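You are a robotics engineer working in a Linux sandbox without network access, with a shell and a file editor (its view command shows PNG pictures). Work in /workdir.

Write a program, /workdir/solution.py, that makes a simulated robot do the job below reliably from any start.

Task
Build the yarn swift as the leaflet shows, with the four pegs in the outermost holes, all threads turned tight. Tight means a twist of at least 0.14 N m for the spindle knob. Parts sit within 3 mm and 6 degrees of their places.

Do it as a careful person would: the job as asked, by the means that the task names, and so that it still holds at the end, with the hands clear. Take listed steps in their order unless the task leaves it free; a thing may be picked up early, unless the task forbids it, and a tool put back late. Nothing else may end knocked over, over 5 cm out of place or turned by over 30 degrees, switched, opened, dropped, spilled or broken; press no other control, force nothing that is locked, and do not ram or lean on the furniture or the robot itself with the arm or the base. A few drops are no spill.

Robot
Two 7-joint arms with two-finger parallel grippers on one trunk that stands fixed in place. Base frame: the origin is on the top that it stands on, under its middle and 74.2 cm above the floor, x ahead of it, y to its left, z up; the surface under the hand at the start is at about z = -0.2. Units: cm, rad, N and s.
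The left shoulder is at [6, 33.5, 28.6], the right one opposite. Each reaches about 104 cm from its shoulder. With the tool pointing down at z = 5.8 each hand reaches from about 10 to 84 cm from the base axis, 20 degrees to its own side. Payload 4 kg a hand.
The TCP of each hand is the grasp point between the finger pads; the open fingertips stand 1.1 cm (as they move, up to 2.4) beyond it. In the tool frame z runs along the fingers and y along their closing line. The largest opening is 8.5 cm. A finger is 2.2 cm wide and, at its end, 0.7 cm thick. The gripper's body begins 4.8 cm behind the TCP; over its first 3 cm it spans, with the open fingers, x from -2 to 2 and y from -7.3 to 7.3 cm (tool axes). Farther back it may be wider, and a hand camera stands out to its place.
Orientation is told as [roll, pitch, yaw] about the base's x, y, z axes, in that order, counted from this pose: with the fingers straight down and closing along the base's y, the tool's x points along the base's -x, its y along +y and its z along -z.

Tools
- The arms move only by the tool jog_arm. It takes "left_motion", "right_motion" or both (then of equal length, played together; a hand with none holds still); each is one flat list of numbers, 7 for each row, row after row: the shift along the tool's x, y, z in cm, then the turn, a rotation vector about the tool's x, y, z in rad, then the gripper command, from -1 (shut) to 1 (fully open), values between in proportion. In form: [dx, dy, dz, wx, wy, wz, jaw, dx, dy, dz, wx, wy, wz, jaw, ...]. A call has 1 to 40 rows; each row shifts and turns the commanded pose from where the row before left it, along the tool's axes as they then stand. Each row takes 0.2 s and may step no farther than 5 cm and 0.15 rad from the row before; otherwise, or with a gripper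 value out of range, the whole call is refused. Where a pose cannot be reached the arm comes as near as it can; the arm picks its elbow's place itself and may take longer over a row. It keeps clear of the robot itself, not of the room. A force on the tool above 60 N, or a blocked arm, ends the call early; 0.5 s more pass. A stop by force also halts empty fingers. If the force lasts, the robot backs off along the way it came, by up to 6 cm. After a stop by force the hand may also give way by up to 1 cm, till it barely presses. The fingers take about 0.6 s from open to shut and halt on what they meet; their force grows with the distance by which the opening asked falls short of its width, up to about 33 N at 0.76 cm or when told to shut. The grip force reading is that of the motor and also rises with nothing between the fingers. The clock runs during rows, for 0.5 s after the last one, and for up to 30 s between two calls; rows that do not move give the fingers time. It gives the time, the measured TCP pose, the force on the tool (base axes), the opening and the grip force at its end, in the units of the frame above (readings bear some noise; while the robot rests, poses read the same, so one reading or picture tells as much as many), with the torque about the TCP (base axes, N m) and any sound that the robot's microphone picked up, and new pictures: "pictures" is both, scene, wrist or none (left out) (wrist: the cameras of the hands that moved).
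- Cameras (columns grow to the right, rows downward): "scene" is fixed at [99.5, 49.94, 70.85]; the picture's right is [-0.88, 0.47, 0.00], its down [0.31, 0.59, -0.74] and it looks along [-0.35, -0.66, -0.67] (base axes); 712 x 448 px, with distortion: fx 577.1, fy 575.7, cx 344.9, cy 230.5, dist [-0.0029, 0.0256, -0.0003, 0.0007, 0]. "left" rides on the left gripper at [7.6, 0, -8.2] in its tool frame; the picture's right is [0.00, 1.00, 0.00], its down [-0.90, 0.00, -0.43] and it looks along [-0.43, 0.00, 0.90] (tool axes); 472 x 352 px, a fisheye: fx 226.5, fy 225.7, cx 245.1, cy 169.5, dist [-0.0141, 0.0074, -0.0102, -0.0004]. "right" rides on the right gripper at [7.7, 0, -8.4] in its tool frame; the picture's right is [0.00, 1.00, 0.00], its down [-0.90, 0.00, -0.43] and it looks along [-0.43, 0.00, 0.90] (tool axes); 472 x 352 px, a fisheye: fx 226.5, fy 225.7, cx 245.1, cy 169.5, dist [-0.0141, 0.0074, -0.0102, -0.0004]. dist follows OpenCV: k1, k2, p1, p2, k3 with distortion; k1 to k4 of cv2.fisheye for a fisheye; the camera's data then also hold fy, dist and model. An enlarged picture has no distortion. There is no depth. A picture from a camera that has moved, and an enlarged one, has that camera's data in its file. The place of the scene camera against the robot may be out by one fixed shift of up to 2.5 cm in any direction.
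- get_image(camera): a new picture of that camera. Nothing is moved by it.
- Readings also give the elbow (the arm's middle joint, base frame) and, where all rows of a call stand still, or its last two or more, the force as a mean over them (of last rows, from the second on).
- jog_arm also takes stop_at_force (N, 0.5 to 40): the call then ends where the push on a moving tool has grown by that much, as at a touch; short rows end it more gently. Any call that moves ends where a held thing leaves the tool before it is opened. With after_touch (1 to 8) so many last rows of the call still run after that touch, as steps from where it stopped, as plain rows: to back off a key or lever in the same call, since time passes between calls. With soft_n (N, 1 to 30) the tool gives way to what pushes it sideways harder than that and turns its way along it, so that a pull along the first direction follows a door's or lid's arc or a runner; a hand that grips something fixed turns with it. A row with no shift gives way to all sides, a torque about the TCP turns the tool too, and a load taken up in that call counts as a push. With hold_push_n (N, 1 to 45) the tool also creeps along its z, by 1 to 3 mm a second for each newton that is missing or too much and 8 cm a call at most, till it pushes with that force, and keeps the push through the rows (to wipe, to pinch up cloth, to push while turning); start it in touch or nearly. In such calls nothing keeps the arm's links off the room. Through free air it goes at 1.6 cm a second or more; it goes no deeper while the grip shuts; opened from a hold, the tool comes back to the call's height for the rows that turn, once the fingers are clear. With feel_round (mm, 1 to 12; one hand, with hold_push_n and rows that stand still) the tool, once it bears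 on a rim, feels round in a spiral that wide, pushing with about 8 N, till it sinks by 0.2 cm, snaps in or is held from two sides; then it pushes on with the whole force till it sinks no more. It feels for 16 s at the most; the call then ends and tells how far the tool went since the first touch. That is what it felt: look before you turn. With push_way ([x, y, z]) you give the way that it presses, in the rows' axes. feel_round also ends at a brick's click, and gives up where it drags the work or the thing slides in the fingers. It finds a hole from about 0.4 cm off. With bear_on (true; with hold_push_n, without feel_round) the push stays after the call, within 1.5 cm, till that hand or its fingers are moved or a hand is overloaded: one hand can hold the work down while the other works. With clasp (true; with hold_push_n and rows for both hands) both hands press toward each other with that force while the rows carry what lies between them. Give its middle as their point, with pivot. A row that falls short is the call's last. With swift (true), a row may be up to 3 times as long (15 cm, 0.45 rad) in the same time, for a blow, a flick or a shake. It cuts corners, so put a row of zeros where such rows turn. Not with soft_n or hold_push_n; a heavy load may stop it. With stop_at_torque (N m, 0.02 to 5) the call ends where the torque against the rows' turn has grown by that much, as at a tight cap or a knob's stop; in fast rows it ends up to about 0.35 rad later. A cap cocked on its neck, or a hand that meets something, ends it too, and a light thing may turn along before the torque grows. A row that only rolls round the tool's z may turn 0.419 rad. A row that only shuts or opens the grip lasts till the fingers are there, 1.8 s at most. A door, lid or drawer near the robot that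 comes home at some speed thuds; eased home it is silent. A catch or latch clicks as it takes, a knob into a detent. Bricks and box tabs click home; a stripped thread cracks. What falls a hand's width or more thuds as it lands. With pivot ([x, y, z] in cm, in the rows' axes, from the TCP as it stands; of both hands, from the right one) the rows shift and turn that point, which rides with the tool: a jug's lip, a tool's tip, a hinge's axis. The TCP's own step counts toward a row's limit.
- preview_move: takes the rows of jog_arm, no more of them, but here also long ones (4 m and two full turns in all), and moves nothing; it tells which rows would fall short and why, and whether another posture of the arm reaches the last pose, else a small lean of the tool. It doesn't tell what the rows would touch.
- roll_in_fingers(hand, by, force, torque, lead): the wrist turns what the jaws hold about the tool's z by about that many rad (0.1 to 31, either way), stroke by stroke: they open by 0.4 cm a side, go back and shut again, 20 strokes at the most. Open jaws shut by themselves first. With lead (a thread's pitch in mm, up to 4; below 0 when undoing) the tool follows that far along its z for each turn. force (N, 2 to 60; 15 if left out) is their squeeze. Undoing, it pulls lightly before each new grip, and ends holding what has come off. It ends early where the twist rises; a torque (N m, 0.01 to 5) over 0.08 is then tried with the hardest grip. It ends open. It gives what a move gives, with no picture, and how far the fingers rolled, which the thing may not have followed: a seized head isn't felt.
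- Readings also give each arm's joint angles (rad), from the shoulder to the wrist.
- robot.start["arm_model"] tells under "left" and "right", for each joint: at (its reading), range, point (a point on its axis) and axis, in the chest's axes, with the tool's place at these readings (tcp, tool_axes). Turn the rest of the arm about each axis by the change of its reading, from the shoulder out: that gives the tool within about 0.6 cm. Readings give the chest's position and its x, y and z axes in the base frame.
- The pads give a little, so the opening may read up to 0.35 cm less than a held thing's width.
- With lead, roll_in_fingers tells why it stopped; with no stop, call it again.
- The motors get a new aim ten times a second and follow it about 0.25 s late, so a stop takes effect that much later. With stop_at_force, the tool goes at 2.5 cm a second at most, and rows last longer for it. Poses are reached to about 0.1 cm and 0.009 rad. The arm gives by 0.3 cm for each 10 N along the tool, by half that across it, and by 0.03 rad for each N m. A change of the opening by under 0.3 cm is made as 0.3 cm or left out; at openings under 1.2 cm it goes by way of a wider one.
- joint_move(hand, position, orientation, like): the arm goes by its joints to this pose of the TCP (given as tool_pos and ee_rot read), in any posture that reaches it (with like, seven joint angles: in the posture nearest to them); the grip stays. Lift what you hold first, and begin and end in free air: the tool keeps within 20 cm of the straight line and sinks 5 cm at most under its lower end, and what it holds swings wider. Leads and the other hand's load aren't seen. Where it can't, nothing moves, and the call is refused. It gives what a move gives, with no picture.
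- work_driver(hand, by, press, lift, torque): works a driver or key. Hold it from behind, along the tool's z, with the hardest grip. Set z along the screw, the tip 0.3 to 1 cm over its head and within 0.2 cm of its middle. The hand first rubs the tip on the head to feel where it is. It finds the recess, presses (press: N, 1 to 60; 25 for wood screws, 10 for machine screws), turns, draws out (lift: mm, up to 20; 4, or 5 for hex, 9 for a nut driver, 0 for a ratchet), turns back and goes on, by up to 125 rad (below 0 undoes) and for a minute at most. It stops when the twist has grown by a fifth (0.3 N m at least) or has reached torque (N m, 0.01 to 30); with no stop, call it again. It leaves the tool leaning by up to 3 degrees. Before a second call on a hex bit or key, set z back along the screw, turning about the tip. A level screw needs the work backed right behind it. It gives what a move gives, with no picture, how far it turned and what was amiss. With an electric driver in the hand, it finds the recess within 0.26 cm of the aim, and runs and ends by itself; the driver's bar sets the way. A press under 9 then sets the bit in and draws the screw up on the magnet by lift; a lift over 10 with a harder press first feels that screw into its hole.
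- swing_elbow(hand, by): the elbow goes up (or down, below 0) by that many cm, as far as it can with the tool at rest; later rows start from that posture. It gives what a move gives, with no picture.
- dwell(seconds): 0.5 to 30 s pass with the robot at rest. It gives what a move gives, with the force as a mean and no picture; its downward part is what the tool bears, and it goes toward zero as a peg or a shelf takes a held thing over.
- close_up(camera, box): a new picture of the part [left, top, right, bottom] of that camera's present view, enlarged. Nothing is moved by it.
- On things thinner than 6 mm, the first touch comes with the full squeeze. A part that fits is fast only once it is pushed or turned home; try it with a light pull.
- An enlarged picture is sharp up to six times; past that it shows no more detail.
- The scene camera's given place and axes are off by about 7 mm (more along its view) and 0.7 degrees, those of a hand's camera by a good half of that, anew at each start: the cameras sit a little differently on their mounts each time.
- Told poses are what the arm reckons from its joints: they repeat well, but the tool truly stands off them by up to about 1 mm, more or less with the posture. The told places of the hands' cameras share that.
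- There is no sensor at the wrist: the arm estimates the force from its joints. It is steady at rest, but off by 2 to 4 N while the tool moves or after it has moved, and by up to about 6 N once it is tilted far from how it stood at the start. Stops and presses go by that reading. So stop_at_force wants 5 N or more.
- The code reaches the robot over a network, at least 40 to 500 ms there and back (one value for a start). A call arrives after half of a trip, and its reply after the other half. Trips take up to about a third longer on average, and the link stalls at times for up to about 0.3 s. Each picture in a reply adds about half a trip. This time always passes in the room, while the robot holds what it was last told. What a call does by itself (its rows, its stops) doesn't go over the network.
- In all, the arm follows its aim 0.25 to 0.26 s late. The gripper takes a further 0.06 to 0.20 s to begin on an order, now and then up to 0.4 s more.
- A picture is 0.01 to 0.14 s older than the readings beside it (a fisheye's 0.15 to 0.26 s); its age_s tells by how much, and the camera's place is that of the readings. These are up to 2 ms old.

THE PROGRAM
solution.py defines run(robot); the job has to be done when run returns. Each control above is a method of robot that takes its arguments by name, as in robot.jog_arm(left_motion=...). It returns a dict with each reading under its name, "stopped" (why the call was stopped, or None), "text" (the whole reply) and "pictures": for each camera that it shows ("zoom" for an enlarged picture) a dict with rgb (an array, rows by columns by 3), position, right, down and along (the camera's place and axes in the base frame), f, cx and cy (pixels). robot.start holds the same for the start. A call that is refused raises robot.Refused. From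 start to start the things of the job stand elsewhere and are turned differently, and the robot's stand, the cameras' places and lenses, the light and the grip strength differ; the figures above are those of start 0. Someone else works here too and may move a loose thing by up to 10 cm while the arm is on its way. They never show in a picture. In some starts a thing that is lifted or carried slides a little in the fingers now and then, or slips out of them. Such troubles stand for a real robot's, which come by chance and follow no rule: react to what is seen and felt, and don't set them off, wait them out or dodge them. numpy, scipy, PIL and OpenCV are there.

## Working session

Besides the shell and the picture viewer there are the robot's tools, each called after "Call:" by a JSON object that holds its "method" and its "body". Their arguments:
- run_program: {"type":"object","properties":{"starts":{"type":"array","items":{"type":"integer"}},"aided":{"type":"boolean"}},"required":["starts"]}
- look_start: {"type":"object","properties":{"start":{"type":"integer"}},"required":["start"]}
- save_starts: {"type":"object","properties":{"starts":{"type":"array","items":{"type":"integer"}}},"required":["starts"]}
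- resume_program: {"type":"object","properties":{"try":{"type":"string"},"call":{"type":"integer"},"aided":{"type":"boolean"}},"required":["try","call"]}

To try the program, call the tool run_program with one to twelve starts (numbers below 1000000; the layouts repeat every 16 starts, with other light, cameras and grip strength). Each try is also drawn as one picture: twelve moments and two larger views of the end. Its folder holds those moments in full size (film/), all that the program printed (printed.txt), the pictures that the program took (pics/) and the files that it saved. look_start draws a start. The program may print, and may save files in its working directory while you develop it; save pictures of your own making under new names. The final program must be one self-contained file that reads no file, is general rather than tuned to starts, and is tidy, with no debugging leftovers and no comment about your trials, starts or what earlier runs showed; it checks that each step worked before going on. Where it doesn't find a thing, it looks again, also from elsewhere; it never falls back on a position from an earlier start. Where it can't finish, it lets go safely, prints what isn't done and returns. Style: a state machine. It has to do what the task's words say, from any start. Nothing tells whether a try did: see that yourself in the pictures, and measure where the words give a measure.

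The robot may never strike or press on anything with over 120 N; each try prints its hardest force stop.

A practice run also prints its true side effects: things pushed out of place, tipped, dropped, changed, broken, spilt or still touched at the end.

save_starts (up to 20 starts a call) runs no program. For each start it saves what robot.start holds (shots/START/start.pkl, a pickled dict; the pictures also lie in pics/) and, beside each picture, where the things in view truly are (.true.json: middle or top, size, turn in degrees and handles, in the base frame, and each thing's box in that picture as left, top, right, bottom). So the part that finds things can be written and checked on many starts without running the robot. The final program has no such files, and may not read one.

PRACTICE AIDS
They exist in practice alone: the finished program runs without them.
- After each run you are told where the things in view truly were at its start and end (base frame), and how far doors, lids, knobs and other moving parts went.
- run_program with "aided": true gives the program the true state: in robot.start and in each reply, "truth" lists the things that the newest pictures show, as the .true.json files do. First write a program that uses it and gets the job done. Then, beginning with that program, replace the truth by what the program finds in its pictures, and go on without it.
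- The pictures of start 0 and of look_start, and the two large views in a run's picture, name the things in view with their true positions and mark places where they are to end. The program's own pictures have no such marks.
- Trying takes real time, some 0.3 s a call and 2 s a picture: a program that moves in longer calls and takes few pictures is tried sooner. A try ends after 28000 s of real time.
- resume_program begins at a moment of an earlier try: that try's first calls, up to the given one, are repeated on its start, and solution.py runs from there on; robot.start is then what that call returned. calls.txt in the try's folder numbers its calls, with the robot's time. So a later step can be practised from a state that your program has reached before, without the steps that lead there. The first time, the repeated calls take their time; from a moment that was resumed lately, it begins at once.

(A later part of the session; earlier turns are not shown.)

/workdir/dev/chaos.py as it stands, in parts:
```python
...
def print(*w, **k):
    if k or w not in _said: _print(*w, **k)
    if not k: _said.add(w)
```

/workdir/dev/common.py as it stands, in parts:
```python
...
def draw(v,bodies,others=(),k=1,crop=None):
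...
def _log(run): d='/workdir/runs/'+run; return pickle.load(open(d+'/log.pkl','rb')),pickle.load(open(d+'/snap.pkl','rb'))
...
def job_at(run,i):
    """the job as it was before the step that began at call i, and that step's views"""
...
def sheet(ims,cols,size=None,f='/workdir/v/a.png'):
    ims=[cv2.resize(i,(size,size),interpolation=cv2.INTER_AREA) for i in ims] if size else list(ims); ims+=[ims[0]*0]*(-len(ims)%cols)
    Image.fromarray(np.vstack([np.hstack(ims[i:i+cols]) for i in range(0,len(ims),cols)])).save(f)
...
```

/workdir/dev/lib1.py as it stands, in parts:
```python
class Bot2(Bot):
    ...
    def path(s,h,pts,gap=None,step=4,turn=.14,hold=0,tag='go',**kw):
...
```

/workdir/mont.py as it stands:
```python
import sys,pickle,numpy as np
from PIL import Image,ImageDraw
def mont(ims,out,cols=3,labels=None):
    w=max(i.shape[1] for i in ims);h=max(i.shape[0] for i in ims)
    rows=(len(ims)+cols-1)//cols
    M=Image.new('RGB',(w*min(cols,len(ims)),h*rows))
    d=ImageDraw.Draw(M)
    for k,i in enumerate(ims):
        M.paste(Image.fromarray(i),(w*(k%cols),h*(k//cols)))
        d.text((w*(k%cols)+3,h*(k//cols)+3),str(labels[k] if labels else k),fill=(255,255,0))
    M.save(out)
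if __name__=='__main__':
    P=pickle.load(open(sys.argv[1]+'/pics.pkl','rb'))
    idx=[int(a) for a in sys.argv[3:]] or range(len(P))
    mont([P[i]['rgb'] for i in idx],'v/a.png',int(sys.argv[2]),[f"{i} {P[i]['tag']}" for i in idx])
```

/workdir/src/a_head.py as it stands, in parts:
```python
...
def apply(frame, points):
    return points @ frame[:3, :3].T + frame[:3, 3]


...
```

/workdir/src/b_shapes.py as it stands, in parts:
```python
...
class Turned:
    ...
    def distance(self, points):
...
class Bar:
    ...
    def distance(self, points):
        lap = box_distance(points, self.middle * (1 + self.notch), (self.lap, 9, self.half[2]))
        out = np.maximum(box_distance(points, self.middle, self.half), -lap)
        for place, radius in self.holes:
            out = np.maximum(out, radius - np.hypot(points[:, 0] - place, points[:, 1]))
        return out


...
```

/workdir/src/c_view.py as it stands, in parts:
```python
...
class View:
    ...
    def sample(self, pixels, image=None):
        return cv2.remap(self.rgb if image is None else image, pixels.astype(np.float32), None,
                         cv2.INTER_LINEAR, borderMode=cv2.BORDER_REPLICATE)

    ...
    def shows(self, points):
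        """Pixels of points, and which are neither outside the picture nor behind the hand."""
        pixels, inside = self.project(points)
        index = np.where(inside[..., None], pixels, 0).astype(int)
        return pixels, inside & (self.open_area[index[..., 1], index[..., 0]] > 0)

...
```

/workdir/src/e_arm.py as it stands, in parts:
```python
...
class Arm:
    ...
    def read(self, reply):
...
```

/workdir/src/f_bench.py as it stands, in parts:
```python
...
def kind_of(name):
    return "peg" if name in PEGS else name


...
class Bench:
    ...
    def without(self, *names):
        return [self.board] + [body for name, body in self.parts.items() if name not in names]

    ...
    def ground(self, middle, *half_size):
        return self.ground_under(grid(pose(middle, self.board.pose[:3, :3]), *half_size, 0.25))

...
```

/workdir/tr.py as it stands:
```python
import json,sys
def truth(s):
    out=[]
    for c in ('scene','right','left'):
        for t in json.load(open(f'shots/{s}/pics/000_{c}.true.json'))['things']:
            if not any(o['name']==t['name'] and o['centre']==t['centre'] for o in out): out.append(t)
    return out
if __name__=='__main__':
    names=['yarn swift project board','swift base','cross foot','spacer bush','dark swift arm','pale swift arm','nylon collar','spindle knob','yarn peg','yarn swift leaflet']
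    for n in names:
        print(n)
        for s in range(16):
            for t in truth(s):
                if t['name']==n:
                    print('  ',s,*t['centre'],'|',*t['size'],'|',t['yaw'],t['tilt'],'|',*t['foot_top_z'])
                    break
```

```bash
cd /workdir && cat src/d1_calib.py src/d2_fit.py src/d3_find.py
```

```text
# ---------------------------------------------------------------- camera calibration

def felt_texture(view, points, on_board):
    """The fine pattern of the felt on a grid of points; zero where there is no felt in sight."""
    image, valid = view.from_above(points)
    valid &= on_board & (unit(view.pose[:3, 3] - points)[..., 2] > 0.62)
    if valid.sum() < 100:
        return np.zeros(valid.shape, np.float32)
    levels = np.log(image + 10)
    blue, shade = blur(levels[..., 2] - levels[..., 0], 1), levels.mean(-1)
    felt = valid & (blue > np.percentile(blue[valid], 65) - 0.2)
    felt &= np.abs(blur(shade, 1) - blur(shade, 4)) < 0.09
    felt = cv2.erode(felt.astype(np.float32), np.ones((5, 5)))
    fine, coarse = (blur(shade * felt, s) / (blur(felt, s) + 1e-6) for s in (1, 4))
    return (fine - coarse) * felt


def felt_matches(views, board, reach, step=0.125, half=15):
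    """Spots of felt seen in two views: the views' numbers and the two lines of sight."""
    points = grid(board.pose, board.shape.half[0] + 2, board.shape.half[1] + 2, step)
    on_board = board.distance(points - 0.45 * Z) < -0.35
    textures = [felt_texture(view, points, on_board) for view in views]
    reach, matches = int(reach / step), []
    spots = [range(half + reach, n - half - reach, half) for n in on_board.shape]
    for (i, j), row, col in product(combinations(range(len(views)), 2), *spots):
        patch, window = (textures[k][row - n:row + n, col - n:col + n]
                         for k, n in ((i, half), (j, half + reach)))
        if np.mean(patch != 0) < 0.7 or np.mean(window != 0) < 0.5:
            continue
        score = cv2.matchTemplate(window, patch, cv2.TM_CCORR_NORMED)
        _, best, _, (u, v) = cv2.minMaxLoc(score)
        if best > 0.55 and 0 < min(u, v) and max(u, v) < 2 * reach:
            shift = np.array([u + vertex(*score[v, u - 1:u + 2]), v + vertex(*score[v - 1:v + 2, u])])
            spot = points[row, col]
            twin = spot + board.pose[:3, :2] @ (shift - reach) * step
            matches.append(((i, j), (apply(inverse(views[i].pose), spot), apply(inverse(views[j].pose), twin))))
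    return [np.array(column) for column in zip(*matches)]


def calibrate(views, board):
    """Correct one camera's place so that its views agree on the felt. Returns it and the felt's height."""
    told = np.array([view.told for view in views])
    height, found = board.place[2], np.zeros(6)
    for reach in (1.75, 0.5):
        matches = felt_matches(views, board.at(shifted(board.pose, (height - board.place[2]) * Z)), reach)
        if not matches or len(matches[0]) < 25:
            raise Setback("too little of the felt is in sight")
        pairs, rays = matches

        def misfit(values):
            cameras = (told @ pose(values[:3], values[3:6]))[pairs]
            eyes, ways = cameras[..., :3, 3], np.einsum("nkij,nkj->nki", cameras[..., :3, :3], rays)
            hits = eyes + ways * ((values[6] - eyes[..., 2]) / ways[..., 2])[..., None]
            return np.r_[(hits[:, 0] - hits[:, 1])[:, :2].ravel(), 0.05 * values[:3], 2 * values[3:6]]

        values = np.r_[found, height]
        for loss, scale in (("soft_l1", 0.1), ("cauchy", 0.07)):
            values = least_squares(misfit, values, loss=loss, f_scale=scale).x
        found, height = values[:6], values[6]
        for view in views:
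            view.pose = view.told @ pose(found[:3], found[3:])
    note("calib", len(pairs), values[:3], values[3:6] * 1000, height, np.median(np.abs(misfit(values))))  # dev
    return pose(found[:3], found[3:]), height


# ---------------------------------------------------------------- measuring by edges

SIGHT_STEPS = 0.04 + 14 * np.linspace(0, 1, 40) ** 2


def edges_in_sight(body, view, others, most=320):
    """Points and directions of the body's edges that nothing hides from a view."""
    eye = view.pose[:3, 3]
    points, along = np.hsplit(body.edges(eye), 2)
    keep = np.flatnonzero(view.shows(points)[1] & (norm(np.cross(unit(eye - points), along)) > 0.3))
    keep = keep[::len(keep) // (2 * most) + 1]
    if len(keep):
        sight = points[keep, None] + unit(eye - points[keep])[:, None] * SIGHT_STEPS[:, None]
        keep = keep[(body.distance(sight).min(1) > -0.008) & (distance_to(others, sight, 0.1)[:, 4:].min(1) > 0)]
    return points[keep], along[keep]


def edge_evidence(body, view, others, reach):
    """For each edge point: the way across it, its scale, and offsets (cm) and strengths of edges nearby."""
    points, along = edges_in_sight(body, view, others)
    if len(points) < 8:
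        return None
    across = unit(np.cross(along, points - view.pose[:3, 3]))
    pixels, ahead, aside = (view.project(points + 0.01 * way)[0] for way in (0, along, across))
    tangent = unit(ahead - pixels)
    normal = tangent[:, ::-1] * (1, -1)
    per_cm = np.sum((aside - pixels) * normal, axis=1) / 0.01
    count = int(reach * np.median(np.abs(per_cm))) + 4
    steps = np.arange(-count, count + 1)
    probes = pixels[:, None] + steps[:, None] * normal[:, None]
    slope = np.stack([view.sample(probes, image) for image in view.slopes], -1)
    sharp, skew = (norm(np.einsum("nmcd,nd->nmc", slope, way)) for way in (normal, tangent))
    before, here, after = sharp[:, :-2], sharp[:, 1:-1], sharp[:, 2:]
    strength = here ** 2 / (here ** 2 + 1 + 6 * skew[:, 1:-1] ** 2) * (here >= before) * (here > after)
    strength *= 0.7 + 0.3 * here / (here + 4)
    offsets = (steps[1:-1] + vertex(before, here, after)) / per_cm[:, None]
    best = np.argsort(np.abs(offsets) / (20 * reach) - strength, axis=1)[:, :5]
    return (points, across, np.abs(per_cm),
            np.take_along_axis(offsets, best, 1), np.take_along_axis(strength, best, 1))


def fit(body, views, shift, turn, others=(), about=None, growth=0.0):
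    """Move a body until its edges lie on those in the views.

    `shift`, `turn` and `growth` tell how far off it may be, along the axes of the frame `about`.
    """
    about = pose(body.middle, body.pose[:3, :3]) if about is None else about
    spread = np.r_[np.broadcast_to(shift, 3), np.broadcast_to(turn, 3), growth] + 1e-6
    relative, values = inverse(about) @ body.pose, np.zeros(7)
    reach = np.clip(2 * max(spread[:3].max(), 2 * spread[3:6].max()), 0.3, 4)
    trials = np.random.default_rng(0).normal(size=(40, 7)) * np.linspace(0, 1.1, 40)[:, None] ** 0.4
    result, last = Body(body.shape, body.pose), False
    while True:
        seen = [e for e in (edge_evidence(result, view, others, reach) for view in views) if e]
        if not seen:
            return Body(body.shape, body.pose)
        points, across, per_cm, offsets, strength = (np.concatenate(column) for column in zip(*seen))
        frame = result.pose @ inverse(relative)
        points, across = apply(inverse(frame), points), across @ frame[:3, :3]
        lever = np.c_[across, np.cross(points, across), np.sum(points * across, axis=1)] * spread
        outer = (lever[:, :, None] * lever[:, None]).reshape(-1, 49)
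        steps = trials * np.minimum(1, 0.5 * reach / (np.abs(lever).max(0) + 1e-9))
        steps = steps[:1 if last else None]
        for width in np.geomspace(reach / 4, reach / 9, 10):
            variance = width ** 2 + (0.6 / per_cm) ** 2
            miss = offsets.T[:, None].copy() - steps @ lever.T
            match = strength.T[:, None] * np.exp(-0.5 * np.minimum(miss ** 2 / variance, 60))
            weight = 0.25 * match / ((match.sum(0) + 0.2) * variance)
            stiffness = (weight.sum(0) @ outer).reshape(-1, 7, 7) + np.eye(7)
            pull = np.sum(weight * miss, axis=0) @ lever - (values + steps)
            steps = steps + np.linalg.solve(stiffness, pull[..., None])[..., 0]
        facing = across ** 2 + 0.001
        support = np.cbrt(np.prod(match.max(0) @ facing / facing.sum(0), axis=1))
        globals()['_D'] = (match.max(0) @ facing / facing.sum(0))[0]  # dev
        best = np.argmax(support - 0.002 * norm(values + steps) ** 2)
        values, change = values + steps[best], steps[best] * spread
        result = Body(body.shape, frame @ pose(change[:3], change[3:6]) @ relative,
                      support[best] * min(1, len(points) / 30), 1 + change[6])
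        if last or growth:
            return result
        reach, last = max(reach / 2.5, 0.15), reach < 0.4


# ---------------------------------------------------------------- finding things

def edge_field(views, points):
    """Edges that the views show on a level grid, as complex numbers at twice their angle."""
    field, total = 0, 1e-3
    for view in views:
        image, valid = view.from_above(points)
        smooth = blur(np.sqrt(image + 12), 0.7)
        slope = cv2.Sobel(smooth, -1, 1, 0) + 1j * cv2.Sobel(smooth, -1, 0, 1)
        doubled = -np.sum(slope ** 2, axis=-1)
        weight = cv2.erode(valid.astype(np.uint8), np.ones((5, 5))) * view.merit(points)
        field, total = field + weight * doubled / (np.abs(doubled) + 12), total + weight
    return field / total


def outline(body):
    """A body's edges as seen from straight above."""
    edges = body.edges(body.middle + (0.1, 0, 300))
    edges = edges[::len(edges) // 500 + 1]
    return edges[body.distance(edges[:, None, :3] + np.outer((0.5, 0.9, 1.5), Z)).min(1) > 0.02]


def match_outlines(bodies, views, ground, count):
    """Shift bodies (one shape, variously turned) over a grid, to where their outlines suit the views best."""
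    outlines, pace = [outline(body) for body in bodies], (ground[0, 1] - ground[0, 0])[:2]
    size = [fft.next_fast_len(n + int(norm(bodies[0].shape.half) / norm(pace))) for n in ground.shape[:2]]
    soften = np.exp(-20 * np.add.outer(fft.fftfreq(size[0]) ** 2, fft.fftfreq(size[1]) ** 2))
    field = edge_field(views, ground + np.median(outlines[0][:, 2]) * Z)
    spectrum = (fft.fft2(field, size) * soften).astype(np.complex64)
    marks = [(np.round(e[:, 1::-1] / norm(pace)).astype(int), (e[:, 3] + 1j * e[:, 4]) ** 2) for e in outlines]
    best, which = np.zeros(field.shape, np.float32), np.zeros(field.shape, int)
    for number, (cells, ways) in enumerate(marks):
        template = np.zeros(size, np.complex64)
        np.add.at(template, tuple(cells.T), ways / len(ways))
        score = fft.ifft2(spectrum * fft.fft2(template).conj()).real[:best.shape[0], :best.shape[1]]
        which[score > best] = number
        best = np.maximum(best, score)
    peaks = np.argwhere((best == cv2.dilate(best, np.ones((9, 9)))) & (best > 0.3 * best.max()))
    field, matches = fft.ifft2(spectrum), []
    for peak in map(tuple, peaks):
        # Stripes match an outline along one direction only, so the weaker direction counts too.
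        cells, ways = marks[which[peak]]
        seen = field[tuple(((cells + peak) % size).T)]
        weight = np.abs(ways) - (ways * np.exp(-1j * np.angle(seen.sum()))).real + 1e-6
        score = (best[peak] + np.average((seen * ways.conj()).real, weights=weight)) / 2
        matches.append((which[peak], pose(ground[peak], bearing(pace) * Z) @ bodies[which[peak]].pose, score))
    return sorted(matches, key=lambda match: -match[2])[:count]


def size_board(frame, scale, views, doubts, height_doubt):
    """Fit the board's pose and size, trusting the last result more each round."""
    for doubt in doubts:
        board = fit(Body(kit(scale)["board"], frame), views, (doubt, doubt, height_doubt),
                    (0, 0, doubt / 40), about=frame, growth=doubt / 40)
        frame, scale = board.pose, scale * board.growth
    return Body(kit(scale)["board"], frame, board.support), scale


def find_board(views, height, height_doubt):
    """The board and the kit's scale."""
    scales, yaws = (0.9, 0.925, 0.95, 0.975, 1.0, 1.025), np.arange(0, np.pi, 0.025)
    bodies = [Body(shape, pose(turn=yaw * Z)) for shape in (kit(s)["board"] for s in scales) for yaw in yaws]
    matches, found = match_outlines(bodies, views, grid(pose((52, 0, height)), 55, 70, 0.5), 4), []
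    for (number, frame, score), flip, slide in product(matches, (0, np.pi), (0, 3)):
        if score > 0.75 * matches[0][2]:
            board, scale = size_board(frame @ pose(turn=flip * Z) @ pose(slide * X), scales[number // len(yaws)],
                                      views, (1.0, 0.6, 0.3 + height_doubt, 0.3), height_doubt)
            found.append((score * board.support, board, scale))
    note([(round(float(a), 2), round(float(b.support), 2)) for a, b, _ in found])  # dev
    return max(found, key=lambda entry: entry[0])[1:]


def best_views(body, views, count=4):
    """The views that show a body best."""
    points = apply(body.pose, body.shape.middle + body.shape.half * BOX_GRID[::4])
    return sorted(views, key=lambda view: -np.mean(view.merit(points) * view.shows(points)[1]))[:count]


def resting(shape, turn):
    """A body, so turned, that rests on z = 0 with its middle over the origin."""
    frame = pose(turn=turn)
    return Body(shape, shifted(frame, -at_height(apply(frame, shape.middle), apply(frame, shape.skin)[:, 2].min())))


def overlaps(body, others):
    core = apply(body.pose, 0.6 * body.shape.skin + 0.4 * body.shape.middle)
    return np.mean(distance_to(others, core) < 0) > 0.1


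# Bounds of brightness and of the log ratios of red to green and of green to blue.
RED_WOOD = (80, 0.17, 0.05), (215, 0.8, 0.8)
DARK_WOOD = (25, 0.04, 0.0), (160, 0.45, 0.35)
COLOURS = {
    "base": RED_WOOD, "cross foot": RED_WOOD, "dark arm": DARK_WOOD, "bush": DARK_WOOD,
    "pale arm": ((175, -0.03, 0.05), (270, 0.2, 0.5)),
    "collar": ((160, -0.08, -0.08), (270, 0.1, 0.12)),
    "knob": ((70, -0.05, -0.05), (270, 0.4, 1.2)),
    "peg": ((45, 0.25, 0.15), (180, 0.8, 0.9)),
}


def colour_match(kind, body, views):
    """From 0.4 to 1, by how well what lies within the body's outline has the colour of its kind."""
    points, matches = apply(body.pose, 0.7 * body.shape.skin + 0.3 * body.shape.middle), []
    for view in views:
        pixels, shown = view.shows(points)
        if shown.any():
            red, green, blue = np.median(view.sample(pixels[None])[0, shown], axis=0) + 8
            colour = np.array([(red + green + blue) / 3, np.log(red / green), np.log(green / blue)])
            matches.append(np.exp(-norm((colour - np.clip(colour, *COLOURS[kind])) / (35, 0.08, 0.08)) ** 2))
    return 0.4 + 0.6 * np.mean(matches or 0)


def measure(kind, body, views, others, doubts):
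    """Fit a part, trusting the last result more each round. Its support also counts the colour."""
    half = body.shape.half
    turn = np.array([0.6, 0.6, 0 if isinstance(body.shape, Turned) else 0.8]) / np.sqrt(half @ half - half ** 2)
    for doubt in doubts:
        body = fit(body, views, doubt, doubt * turn, others)
    body.support *= colour_match(kind, body, views)
    return body


def likeliest(bodies):
    return max(bodies, key=lambda body: body.support)


def leanings(peg):
    """A peg as it is, and as it may lean when half out of its hole."""
    turns = [pose(0.5 * Z, 0.25 * way) for way in compass(np.arange(8) * np.pi / 4)]
    return [peg] + [peg.at(peg.pose @ turn) for turn in turns]


def rolls_of(kind):
    """The turns about its x at which a part may come to rest."""
    return {"base": (0,), "peg": (np.pi / 2, 0), "bush": (0, 0.5, np.pi / 2), "collar": (0, 0.45),
            "knob": (0, 0.5, np.pi / 2, np.pi)}.get(kind, (0, 0.33))


def sightings(kind, shape, views, ground, others, count=4):
    """Where a part may lie on a grid of points, the likeliest first."""
    found, long = [], shape.half.max()
    for roll in rolls_of(kind):
        level = abs(np.sin(roll)) < 0.1
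        yaws = [0] if level and isinstance(shape, Turned) else np.arange(0, (2 - level) * np.pi, 0.45 / long)
        rolled = resting(shape, roll * X)
        bodies = [rolled.at(pose(turn=yaw * Z) @ rolled.pose) for yaw in yaws]
        guesses = [Body(shape, frame, score) for _, frame, score in match_outlines(bodies, views, ground, 15 * count)]
        guesses = [guess for guess in guesses if not overlaps(guess, others)]
        guesses.sort(key=lambda guess: -guess.support * colour_match(kind, guess, best_views(guess, views, 2)))
        # A lying part has much the same outline when turned by right angles.
        twins = [guess.turned(k * np.pi / 2 * Z) for guess in guesses[:2 * (roll == np.pi / 2)] for k in (1, 2, 3)]
        found += [measure(kind, guess, best_views(guess, views), others, (0.6, 0.3)) for guess in guesses[:count] + twins]
    return sorted((body for body in found if not overlaps(body, others)), key=lambda body: -body.support)
```

```bash
cd /workdir && cat dev/common.py dev/tl.py dev/chaos.py dev/resume.py dev/tail.py
```

```text
import glob,pickle,sys,time,json
import numpy as np
sys.path.insert(0,'/workdir')
np.set_printoptions(precision=3,suppress=True,linewidth=170)
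for f in sorted(glob.glob('/workdir/src/*.py')):
    exec(compile(open(f).read(),f,'exec'),globals())
from mont import mont
from tr import truth
from PIL import Image
def rpose(r,h): return pose(r[h+'_tool_pos'],Rotation.from_euler('xyz',r[h+'_ee_rot']).as_matrix()@np.diag([-1.,1,-1]))
def u8(x): return np.clip(x,0,255).astype(np.uint8)
def things(t): return t['things'] if isinstance(t,dict) else t
def load(run,fix=None):
    """views of a logged run"""
    start,log=pickle.load(open(glob.glob(f'/workdir/runs/{run}')[0]+'/log.pkl','rb'))
    out=[];last=start;tr=start.get('truth')
    for i,(name,kw,r,tag) in enumerate([('start',{},start,'start')]+log):
        if 'left_tool_pos' in r: last=r
        tr=r.get('truth',tr)
        for k,p in r.get('pictures',{}).items():
            h=kw['camera'] if k=='zoom' else k
            if h=='scene': continue
            v=View(p,fix[h] if fix else np.eye(4),rpose(last,h),last[h+'_finger_gap']); v.side=h; v.tag=tag; v.truth=tr and things(tr); v.call=i
            out.append(v)
    return out
def tboard(T):
    b=[t for t in T if 'project' in t['name']][0]; z=[t for t in T if t['name']=='swift base'][0]['foot_top_z'][0]
    return pose(at_height(b['centre'],z),Z*np.radians(b['yaw'])),b['size'][0]/82
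def draw(v,bodies,others=(),k=1,crop=None):
    im=cv2.resize(u8(v.rgb),None,fx=k,fy=k,interpolation=cv2.INTER_CUBIC); allp=[]
    for b in bodies:
        p,_=edges_in_sight(b,v,[o for o in list(others)+list(bodies) if o is not b])
        for q in v.project(p)[0]:
            q=((q+.5)*k-.5).round().astype(int); allp.append(q); im[max(q[1]-1,0):q[1]+1,max(q[0]-1,0):q[0]+1]=(0,255,0)
    if crop and allp:
        c=np.clip(np.mean(allp,0).astype(int),crop//2,np.array(im.shape[1::-1])-crop//2); im=im[c[1]-crop//2:c[1]+crop//2,c[0]-crop//2:c[0]+crop//2]
    return im
NAMES={'swift base':'base','cross foot':'cross foot','spacer bush':'bush','dark swift arm':'dark arm','pale swift arm':'pale arm','nylon collar':'collar','spindle knob':'knob','yarn peg':'peg'}
def tbody(t,K):
    sh=K[NAMES[t['name']]]; return Body(sh,pose(np.array(t['centre'])-sh.middle*(4.6 if 'base' in t['name'] else 1),Z*np.radians(t['yaw'])))
def calibrated(run,st):
    V=load(run); B,s=tboard(truth(st)); K=kit(s); fix={}
    for h in('left','right'): fix[h],z=calibrate([v for v in V if v.side==h and v.tag=='survey'],Body(K['board'],B))
    return load(run,fix),B,s
def note(*w): print(*w)
def surveyed(run):
    fix,B,s=pickle.load(open('/workdir/dev/cal.pkl','rb'))[run]
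    return load(run,fix),B,s
def mosaic(V,frame,hx,hy,step=.1):
    pts=grid(frame,hx,hy,step); acc=0;w=1e-9
    for v in V:
        im,ok=v.from_above(pts); k=(ok*v.merit(pts)**6)[...,None]; acc=acc+k*im; w=w+k
    return u8(acc/w)[::-1]
def ran(run):
    fix,B,s=pickle.load(open(glob.glob(f'/workdir/runs/{run}')[0]+'/cal.pkl','rb'))
    return load(run,fix),B,s
def calls(run,a=0,b=None):
    start,log=pickle.load(open(glob.glob(f'/workdir/runs/{run}')[0]+'/log.pkl','rb'))
    for i,(n,kw,r,tag) in list(enumerate(log,1))[a:b]:
        if 'time_s' not in r or n in('close_up','get_image'): continue
        h=kw.get('hand') or ('left' if 'left_motion' in kw else 'right' if 'right_motion' in kw else h)
        print(i,n[:4],h[0],len(kw.get(h+'_motion',[]))//7,r['time_s'],r[h+'_tool_pos'],r[h+'_finger_gap'],r[h+'_force'],np.round(r[h+'_joint angles'],1),(r['stopped'] or '')[:50],tag if isinstance(tag,str) else '')
def rlog(run): return pickle.load(open(glob.glob(f'/workdir/runs/{run}')[0]+'/log.pkl','rb'))[1]
def tdict(r): return {NAMES[t['name']]:t for t in things(r.get('truth') or []) if t['name'] in NAMES}
sys.path.insert(0,'/workdir/dev')
from snap import Replay
@lru_cache(1)
def _log(run): d='/workdir/runs/'+run; return pickle.load(open(d+'/log.pkl','rb')),pickle.load(open(d+'/snap.pkl','rb'))
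def steps(run,word): return [i for i,(t,_) in _log(run)[1].items() if t.startswith(word)]
def job_at(run,i):
    """the job as it was before the step that began at call i, and that step's views"""
    (start,log),S=_log(run); tag,s=S[i]; j=Job(Replay(start,log,i)); b=j.bench=j.crew.bench=Bench(Body(kit(s['scale'])['board'],s['board']),s['scale'])
    b.parts={n:Body(b.kit[kind_of(n)],p) for n,p in s['parts'].items()}; b.fitted=list(s['fitted']); A={a.side:a for a in j.crew.arms}
    for h in A: vars(A[h]).update(s['arms'][h])
    j.crew.active=A[s['active']]; j.name,j.goal,j.drift=s['name'],s['goal'],s.get('drift',pose())
    if s['plan']: j.plan=Plan(**dict(s['plan'],arm=A[s['plan']['arm']]))
    if s['load'] is not None: j.arm.load=Body(b.kit[kind_of(j.name)],s['load']); b.parts.pop(j.name,None)
    V=[]; end=min([k for k in S if k>i]+[len(log)]); last=start
    for k,(n,kw,r,_) in enumerate(log[:end]):
        if 'left_tool_pos' in r: last=r
        if k>=i and n in('close_up','get_image'):
            h=kw['camera']; v=View(list(r['pictures'].values())[0],A[h].fix,rpose(last,h),last[h+'_finger_gap'],A[h].load); v.truth=things(r.get('truth') or []); v.side=h; V.append(v)
    return j,V
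def sheet(ims,cols,size=None,f='/workdir/v/a.png'):
    ims=[cv2.resize(i,(size,size),interpolation=cv2.INTER_AREA) for i in ims] if size else list(ims); ims+=[ims[0]*0]*(-len(ims)%cols)
    Image.fromarray(np.vstack([np.hstack(ims[i:i+cols]) for i in range(0,len(ims),cols)])).save(f)
def changes(run,a=0,b=None,tol=.5):
    last={}
    for i,(n,kw,r,tag) in list(enumerate(rlog(run),1))[:b]:
        out=[]
        for t in things(r.get('truth') or []):
            k=t['name']; 
            if 'peg' in k: continue
            v=np.r_[t['centre'],t['yaw']/10,t['tilt']/10] if 'yaw' in t else np.array(t['centre'])
            if k not in last or norm(v-last[k])>tol:
                if k in last: out.append(f"{k} {t['centre']} y{t.get('yaw')} t{t.get('tilt')}")
                last[k]=v
        if out and i>=a: print(i,tag,r.get('time_s'),*out)
"""timeline with truth of the part in work: python3 dev/tl.py RUN FROM TO"""
exec(open('/workdir/dev/common.py').read())
import re
run=sys.argv[1]; a,b=int(sys.argv[2]),int(sys.argv[3]); log=rlog(run); on=False; out=''
def tru(i,name):
    for k in range(i,min(i+1,len(log))):
        return ' '.join(f"{t['centre']}y{t['yaw']:.0f}t{t['tilt']}" for t in things(log[k-1][2].get('truth') or []) if NAMES.get(t['name'])==kind_of(name))
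for l in open(f'/workdir/runs/{run}/notes.txt'):
    l=re.sub(r'(\.\d\d)\d+',r'\1',re.sub(' +',' ',l.strip())).replace('[ ','[').replace(' ]',']')
    if l.startswith('=='):
        w=l.split(); i=int(w[1]); on=a<=i<=b
        if on: out+='\n'+l[3:]+' T'+str(tru(i,' '.join(w[3:]))).replace(', ',',')
    elif on and not l.startswith(tuple(sys.argv[4:]) or 'zz'): out+=' | '+l
print(out)


# practice only: lets go of parts early in the carry
CHAOS = {'peg': .5, 'bush': .7, 'knob': .7, 'collar': .5, 'cross foot': .3, 'dark arm': .3, 'pale arm': .3}
_follow = Arm.follow; _done = set(); _rng = None
def follow(self, poses, opening=None, **options):
    global _rng
    state, _, name = self.robot.tag.partition(' ')
    _rng = _rng or np.random.default_rng(int(abs(self.fix[0, 3]) * 1e6))
    if self.load and state in ('align', 'lay_down') and name not in _done:
        _done.add(name)
        if _rng.random() < CHAOS[kind_of(name)]:
            k = _rng.integers(2, 7); path = [self.aim] + poses[:k + 1]; path += [path[-1]] * (k + 7 - len(path))
            jaw = [-1] * (k - 1) + [min(1, 2 * (self.gap + (1.3 if name in PEGS else .5)) / 8.5 - 1)] * 4 + [-1] * 3
            rows = [[*s[:3, 3], *rotvec(s), g] for s, g in zip([inverse(a) @ b for a, b in zip(path, path[1:])], jaw)]
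            self.read(self.robot.jog_arm(**{self.side + '_motion': np.round(rows, 6).ravel().tolist()})); self.aim = self.tool
            return 'DROP'
    return _follow(self, poses, opening, **options)
Arm.follow = follow
_locate = Crew.locate; _lost = Counter()
def locate(self, name, views=()):
    if _lost[name] >= 2: raise Setback('lost')
    try: _locate(self, name, views)
    except Setback: _lost[name] += 1; raise
Crew.locate = locate
_print = print; _said = set()
def print(*w, **k):
    if k or w not in _said: _print(*w, **k)
    if not k: _said.add(w)


import pickle
def restored(robot, run, i):
    """the job as it was at call i of a logged run, on a live robot"""
    d = '/workdir/runs/' + run
    start, log = pickle.load(open(d + '/log.pkl', 'rb')); S = pickle.load(open(d + '/snap.pkl', 'rb')); del log
    s = S[max(k for k in S if k <= i)][1]; now = robot.start; robot.start = start; j = Job(robot); robot.start = dict(start, **{k: v for k, v in now.items() if k != 'pictures'})
    b = j.bench = j.crew.bench = Bench(Body(kit(s['scale'])['board'], s['board']), s['scale'])
    b.parts = {n: Body(b.kit[kind_of(n)], p) for n, p in s['parts'].items()}; b.fitted = list(s['fitted']); A = {a.side: a for a in j.crew.arms}
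    for h in A:
        vars(A[h]).update(s['arms'][h])
        if h + '_tool_pos' in now: A[h].read(now); A[h].aim = A[h].tool
    j.crew.active = A[s['active']]; j.name, j.goal, j.drift = s['name'], s['goal'], s['drift']
    if s['plan']: j.plan = Plan(**dict(s['plan'], arm=A[s['plan']['arm']]))
    if s['load'] is not None: j.arm.load = Body(b.kit[kind_of(j.name)], s['load'])
    return j
def go_on(j, state):
    j.survey = getattr(j, state); j.run()


# ---- dev only
import pickle as _pk, time as _tm, traceback as _tb
np.set_printoptions(precision=3, suppress=True, linewidth=200)
class _Logged:
    def __init__(s, robot):
        s._r = robot; s.start = robot.start; s.Refused = robot.Refused; s.log = []; s.tag=''
    def __getstate__(s): return {}
    def __setstate__(s, d): pass
    def __getattr__(s, name):
        if name.startswith('_'): raise AttributeError(name)
        f = getattr(s._r, name)
        def call(**kw):
            r = f(**kw); s.log.append((name, kw, r, s.tag)); return r
        return call
def snapshot(j):
    b=j.bench; p=j.plan
    return b and dict(name=j.name,board=b.board.pose,scale=b.scale,parts={n:x.pose.copy() for n,x in b.parts.items()},fitted=list(b.fitted),active=j.crew.active.side,
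        arms={a.side:{k:getattr(a,k) for k in('fix','aim','tool','gap','opening','roll','joints')} for a in j.crew.arms},
        plan=p and dict(vars(p),arm=p.arm.side),load=j.arm.load and j.arm.load.pose,goal=j.goal,drift=j.drift)
_S = {}
_run = run
def run(robot):
    L = _Logged(robot); t = _tm.time()
    try: _run(L)
    finally:
        _pk.dump(_S, open('snap.pkl', 'wb'))
        _pk.dump((L.start, L.log), open('log.pkl', 'wb'))
        print('real', round(_tm.time() - t), 'cpu', round(_tm.process_time()), 'calls', len(L.log), 'from', round(t) % 10000)
```

```bash
cd /workdir && export OMP_NUM_THREADS=1 OPENBLAS_NUM_THREADS=1; cat runs/026_start56/printed.txt | head -30; grep -n "==\|SETBACK" runs/026_start56/notes.txt | awk '{printf "%s ", $0} END {print ""}' | cut -c1-2500
```

```text
bush: DROP
dark arm: DROP
collar: the collar is nowhere in sight
collar: lost
Not done: collar, knob, peg 1, peg 2, peg 3, peg 4
real 778 cpu 141 calls 358 from 8313
1:== 0 survey board 6:== 26 take_stock board 14:== 61 choose knob 18:== 70 reach cross foot 21:== 74 grip cross foot 22:== 78 lay_down cross foot 24:== 83 choose cross foot 28:== 92 reach cross foot 30:== 94 grip cross foot 31:== 98 align cross foot 37:== 102 enter cross foot 41:== 106 lower cross foot 44:== 109 check cross foot 47:== 114 choose cross foot 51:== 122 reach bush 53:== 124 grip bush 54:== 128 align bush 55:SETBACK DROP 56:== 129 recover bush 57:== 130 choose bush 62:== 143 reach bush 64:== 145 grip bush 65:== 149 align bush 72:== 154 enter bush 76:== 158 lower bush 79:== 161 check bush 83:== 167 choose bush 87:== 175 reach dark arm 89:== 181 grip dark arm 90:== 185 align dark arm 91:SETBACK DROP 92:== 186 recover dark arm 93:== 187 choose dark arm 98:== 200 reach dark arm 100:== 202 grip dark arm 101:==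 206 align dark arm 107:== 210 enter dark arm 111:== 214 lower dark arm 114:== 217 check dark arm 117:== 222 choose dark arm 122:== 230 reach pale arm 124:== 232 grip pale arm 125:== 236 align pale arm 132:== 240 enter pale arm 136:== 244 lower pale arm 138:== 246 check pale arm 141:== 251 choose pale arm 147:SETBACK the collar is nowhere in sight 148:== 288 recover collar 149:== 288 choose collar 155:SETBACK the collar is nowhere in sight 156:== 324 recover collar 157:== 324 choose collar 160:SETBACK lost 161:== 328 recover collar 162:== 328 choose collar 165:SETBACK lost 166:== 332 recover collar 167:== 332 choose collar 170:SETBACK lost 171:== 336 recover collar 172:== 336 choose collar 175:SETBACK lost 176:== 340 recover collar 177:== 340 choose collar 180:SETBACK lost 181:== 344 recover collar 182:== 344 choose collar 185:SETBACK lost 186:== 348 recover collar 187:== 348 choose collar 190:SETBACK lost 191:== 352 recover collar 192:== 352 choose collar 195:SETBACK lost 196:== 356 give_up collar 
```

```bash
cd /workdir && export OMP_NUM_THREADS=1 OPENBLAS_NUM_THREADS=1; cat dev/t30.py; python3 dev/t30.py runs/026_* 2>&1 | cut -c1-600
```

```text
"""knob torque readings against the true angle still to go; base yaw change"""
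exec(open('dev/common.py').read())
import os
for d in sys.argv[1:]:
  run=os.path.basename(d); log=_log(run)[0][1]; out=[]; ang=0; last=None; b0=None
  for i,(n,kw,r,tag) in enumerate(log):
    if not tag.startswith('screw') or 'left_moment' not in r: continue
    T=tdict(r)
    if 'knob' not in T or 'base' not in T: continue
    if n=='jog_arm': h='left' if 'left_motion' in kw else 'right'
    a=T['base']['yaw']-T['knob']['yaw']; ang+=0 if last is None else (a-last+20)%360-20; last=a; b=T['base']['yaw']; b0=b0 or b
    if n=='dwell' and log[i+2][0]=='dwell': out.append((ang,round(r[h+'_moment'][2]-log[i+2][2][h+'_moment'][2],2),round(r[h+'_force'][2]-log[i+2][2][h+'_force'][2]))); g=r[h+'_grip_force']
  if out: print(run,'grip',g,len(out),'base',b-b0,[(round(ang-a),t,f) for a,t,f in out if abs(t)>.07 or ang-a<9])
026_start48 grip 36.1 9 base -165.0 [(0, 0.45, 10), (0, 0.37, 10)]
026_start49 grip 36.4 10 base 3.0 [(0, 0.21, 12), (0, 0.18, 11), (0, 0.4, 10)]
026_start51 grip 41.3 10 base -7.0 [(1712, 0.08, 9), (0, 0.37, 9), (0, 0.37, 10)]
026_start55 grip 30.7 12 base -4.0 [(2231, -0.11, 12), (-1, 0.37, 12), (0, 0.42, 12)]
026_start60 grip 35.9 13 base -3.0 [(1394, 0.09, 11), (1123, 0.16, 11), (0, 0.36, 8), (0, 0.15, 9), (1, 0.01, 9), (0, 0.34, 11), (0, 0.42, 8)]
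026_start61 grip 30.2 12 base -7.0 [(-1, 0.42, 11), (-1, 0.33, 10)]
```

```bash
cd /workdir && export OMP_NUM_THREADS=1 OPENBLAS_NUM_THREADS=1; sed -n 6,14p runs/026_start56/notes.txt; sed -n 141,155p runs/026_start56/notes.txt; cat > dev/x.py <<'E'
exec(open('/workdir/dev/common.py').read())
run='026_start56'
j,V=job_at(run,251)
print(len(V))
b=j.bench
ims=[draw(v,[b.parts['collar']],b.without('collar')) for v in V[2:6]]
print([i.shape for i in ims])
sheet(ims,4,400)
print([t for t in V[2].truth if 'collar' in t['name']], b.parts['collar'].middle)
E
python3 dev/x.py
```

```text
== 26 take_stock board
inspect base [60.079 15.655  4.186] 0.47 -> [60.143 15.653  4.123] 0.01 0.49
inspect pale arm [ 47.1   -10.769   1.03 ] 0.43 -> [ 47.051 -10.837   0.975] 0.09 0.45
inspect dark arm [ 54.318 -22.216   0.821] 0.41 -> [ 54.338 -22.297   0.771] 0.05 0.42
inspect cross foot [76.673 -3.961  0.625] 0.42 -> [76.634 -3.943  0.625] 0.31 0.36
inspect collar [ 62.685 -31.563   0.687] 0.45 -> [ 62.804 -31.535   0.512] 0.02 0.42
inspect bush [64.871 -0.427  1.298] 0.42 -> [64.859 -0.467  1.396] 0.02 0.48
inspect knob [ 68.222 -11.062   1.022] 0.64 -> [ 68.226 -11.056   0.91 ] 0.04 0.54
== 61 choose knob
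== 251 choose pale arm
swift base [60.098 15.665  0.009] -0.0 0.43
swift dark arm [60.12  15.693  0.009] 0.5 0.46
inspect collar [ 62.804 -31.535   0.474] 0.0 -> [ 62.786 -31.567   0.487] 0.01 0.21
inspect collar [ 62.912 -31.486   1.357] 0.5 -> [ 62.824 -31.508   0.564] 0.02 0.24
inspect collar [32.65  -2.294  0.863] 0.28 -> [30.861 -5.946  0.264] 0.45 0.08
SETBACK the collar is nowhere in sight
== 288 recover collar
== 288 choose collar
swift base [60.176 15.675  0.009] -0.6 0.47
swift dark arm [60.165 15.738  0.009] -0.0 0.41
inspect collar [ 62.804 -31.535   0.474] 0.0 -> [ 62.822 -31.525   0.527] 0.01 0.24
inspect collar [ 62.825 -31.49    1.528] 0.48 -> [ 62.798 -31.539   0.404] 0.01 0.26
inspect collar [32.295 -1.736  0.519] 0.34 -> [30.888 -6.145 -0.371] 0.45 0.1
SETBACK the collar is nowhere in sight
17
[(472, 472, 3), (472, 472, 3), (352, 472, 3), (472, 472, 3)]
[{'name': 'nylon collar', 'centre': [62.7, -31.5, 0.5], 'size': [2.8, 2.7, 0.9], 'yaw': 172.0, 'tilt': 0, 'foot_top_z': [0.1, 1.0]}] [ 62.804 -31.535   0.474]
```

View /workdir/v/a.png

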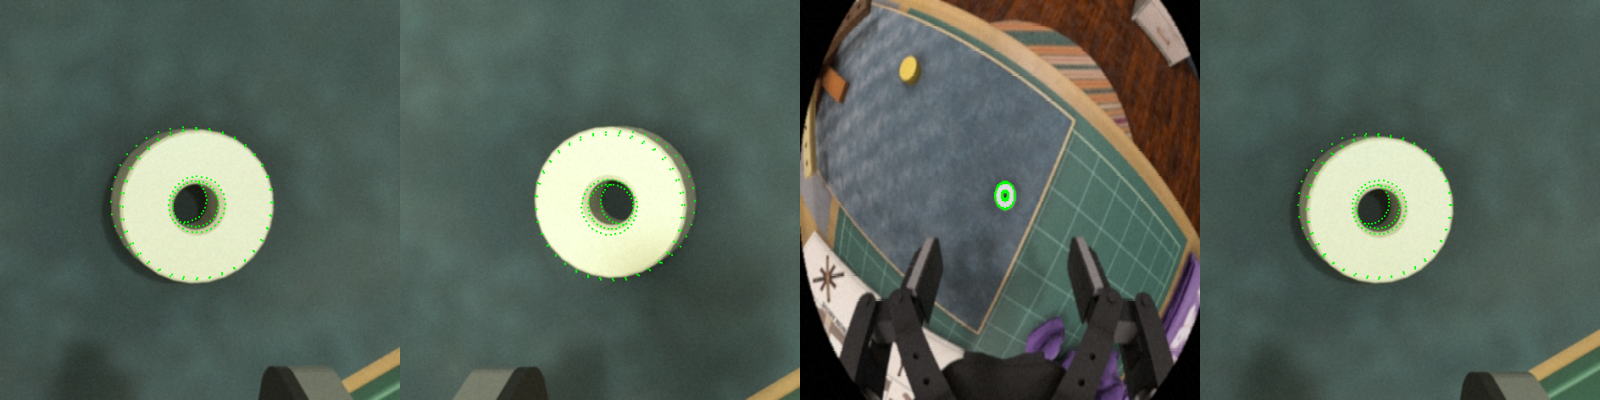

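```bash
cd /workdir && export OMP_NUM_THREADS=1 OPENBLAS_NUM_THREADS=1; ls -d runs/*/ | wc -l; ls runs/*/snap.pkl | tr '\n' ' ' | sed 's/runs\///g; s/\/snap.pkl//g'; df -h /workdir | tail -1; cat > dev/t32.py <<'E'
"""colours of parts and felt in close-ups and wide views"""
exec(open('/workdir/dev/common.py').read())
import os
rows=[]
def col(px): 
    r,g,b=np.median(px,axis=0)+8; return np.array([(r+g+b)/3,np.log(r/g),np.log(g/b)])
for d in sys.argv[1:]:
    run=os.path.basename(d)
    if not os.path.exists(d+'/snap.pkl'): continue
    S=_log(run)[1]; keys=sorted(S)
    for a,b in zip(keys,keys[1:]):
        if S[a][0].startswith('choose') and S[b][0].startswith('reach'):
            try: _,V=job_at(run,a); j,W=job_at(run,b)
            except Exception as e: continue
            body=j.bench.parts[j.name]
            for v in V[-2:]+W[:1]:
                pts=apply(body.pose,0.7*body.shape.skin+0.3*body.shape.middle); px,sh=v.shows(pts)
                g=j.bench.ground(body.middle,8,8).reshape(-1,3)[::7]; g=g[(j.bench.board.distance(g-.45*Z)<-.35)]
                q,s2=v.shows(g)
                if sh.any() and s2.any(): rows.append((run,kind_of(j.name),v.fisheye is None,v.side,col(v.sample(px[None])[0,sh]),col(v.sample(q[None])[0,s2]),col(v.rgb.reshape(-1,3)[::5])))
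pickle.dump(rows,open('dev/cols.pkl','wb'))
E
time python3 dev/t32.py runs/01[89]_* runs/02*
```

```text
78
020_start14 020_start4 020_start5 023_start0 023_start1 023_start10 023_start11 023_start12 023_start13 023_start2 023_start3 023_start6 023_start7 023_start8 023_start9 024_start10 024_start12 024_start13 024_start14 024_start15 024_start34 024_start35 024_start4 024_start42 024_start47 024_start5 024_start6 025_start12 026_start48 026_start49 026_start51 026_start55 026_start56 026_start57 026_start60 026_start61 /dev/vda        252G  8.3G   73G  11% /
real	0m23.540s
user	0m19.442s
sys	0m1.921s
```

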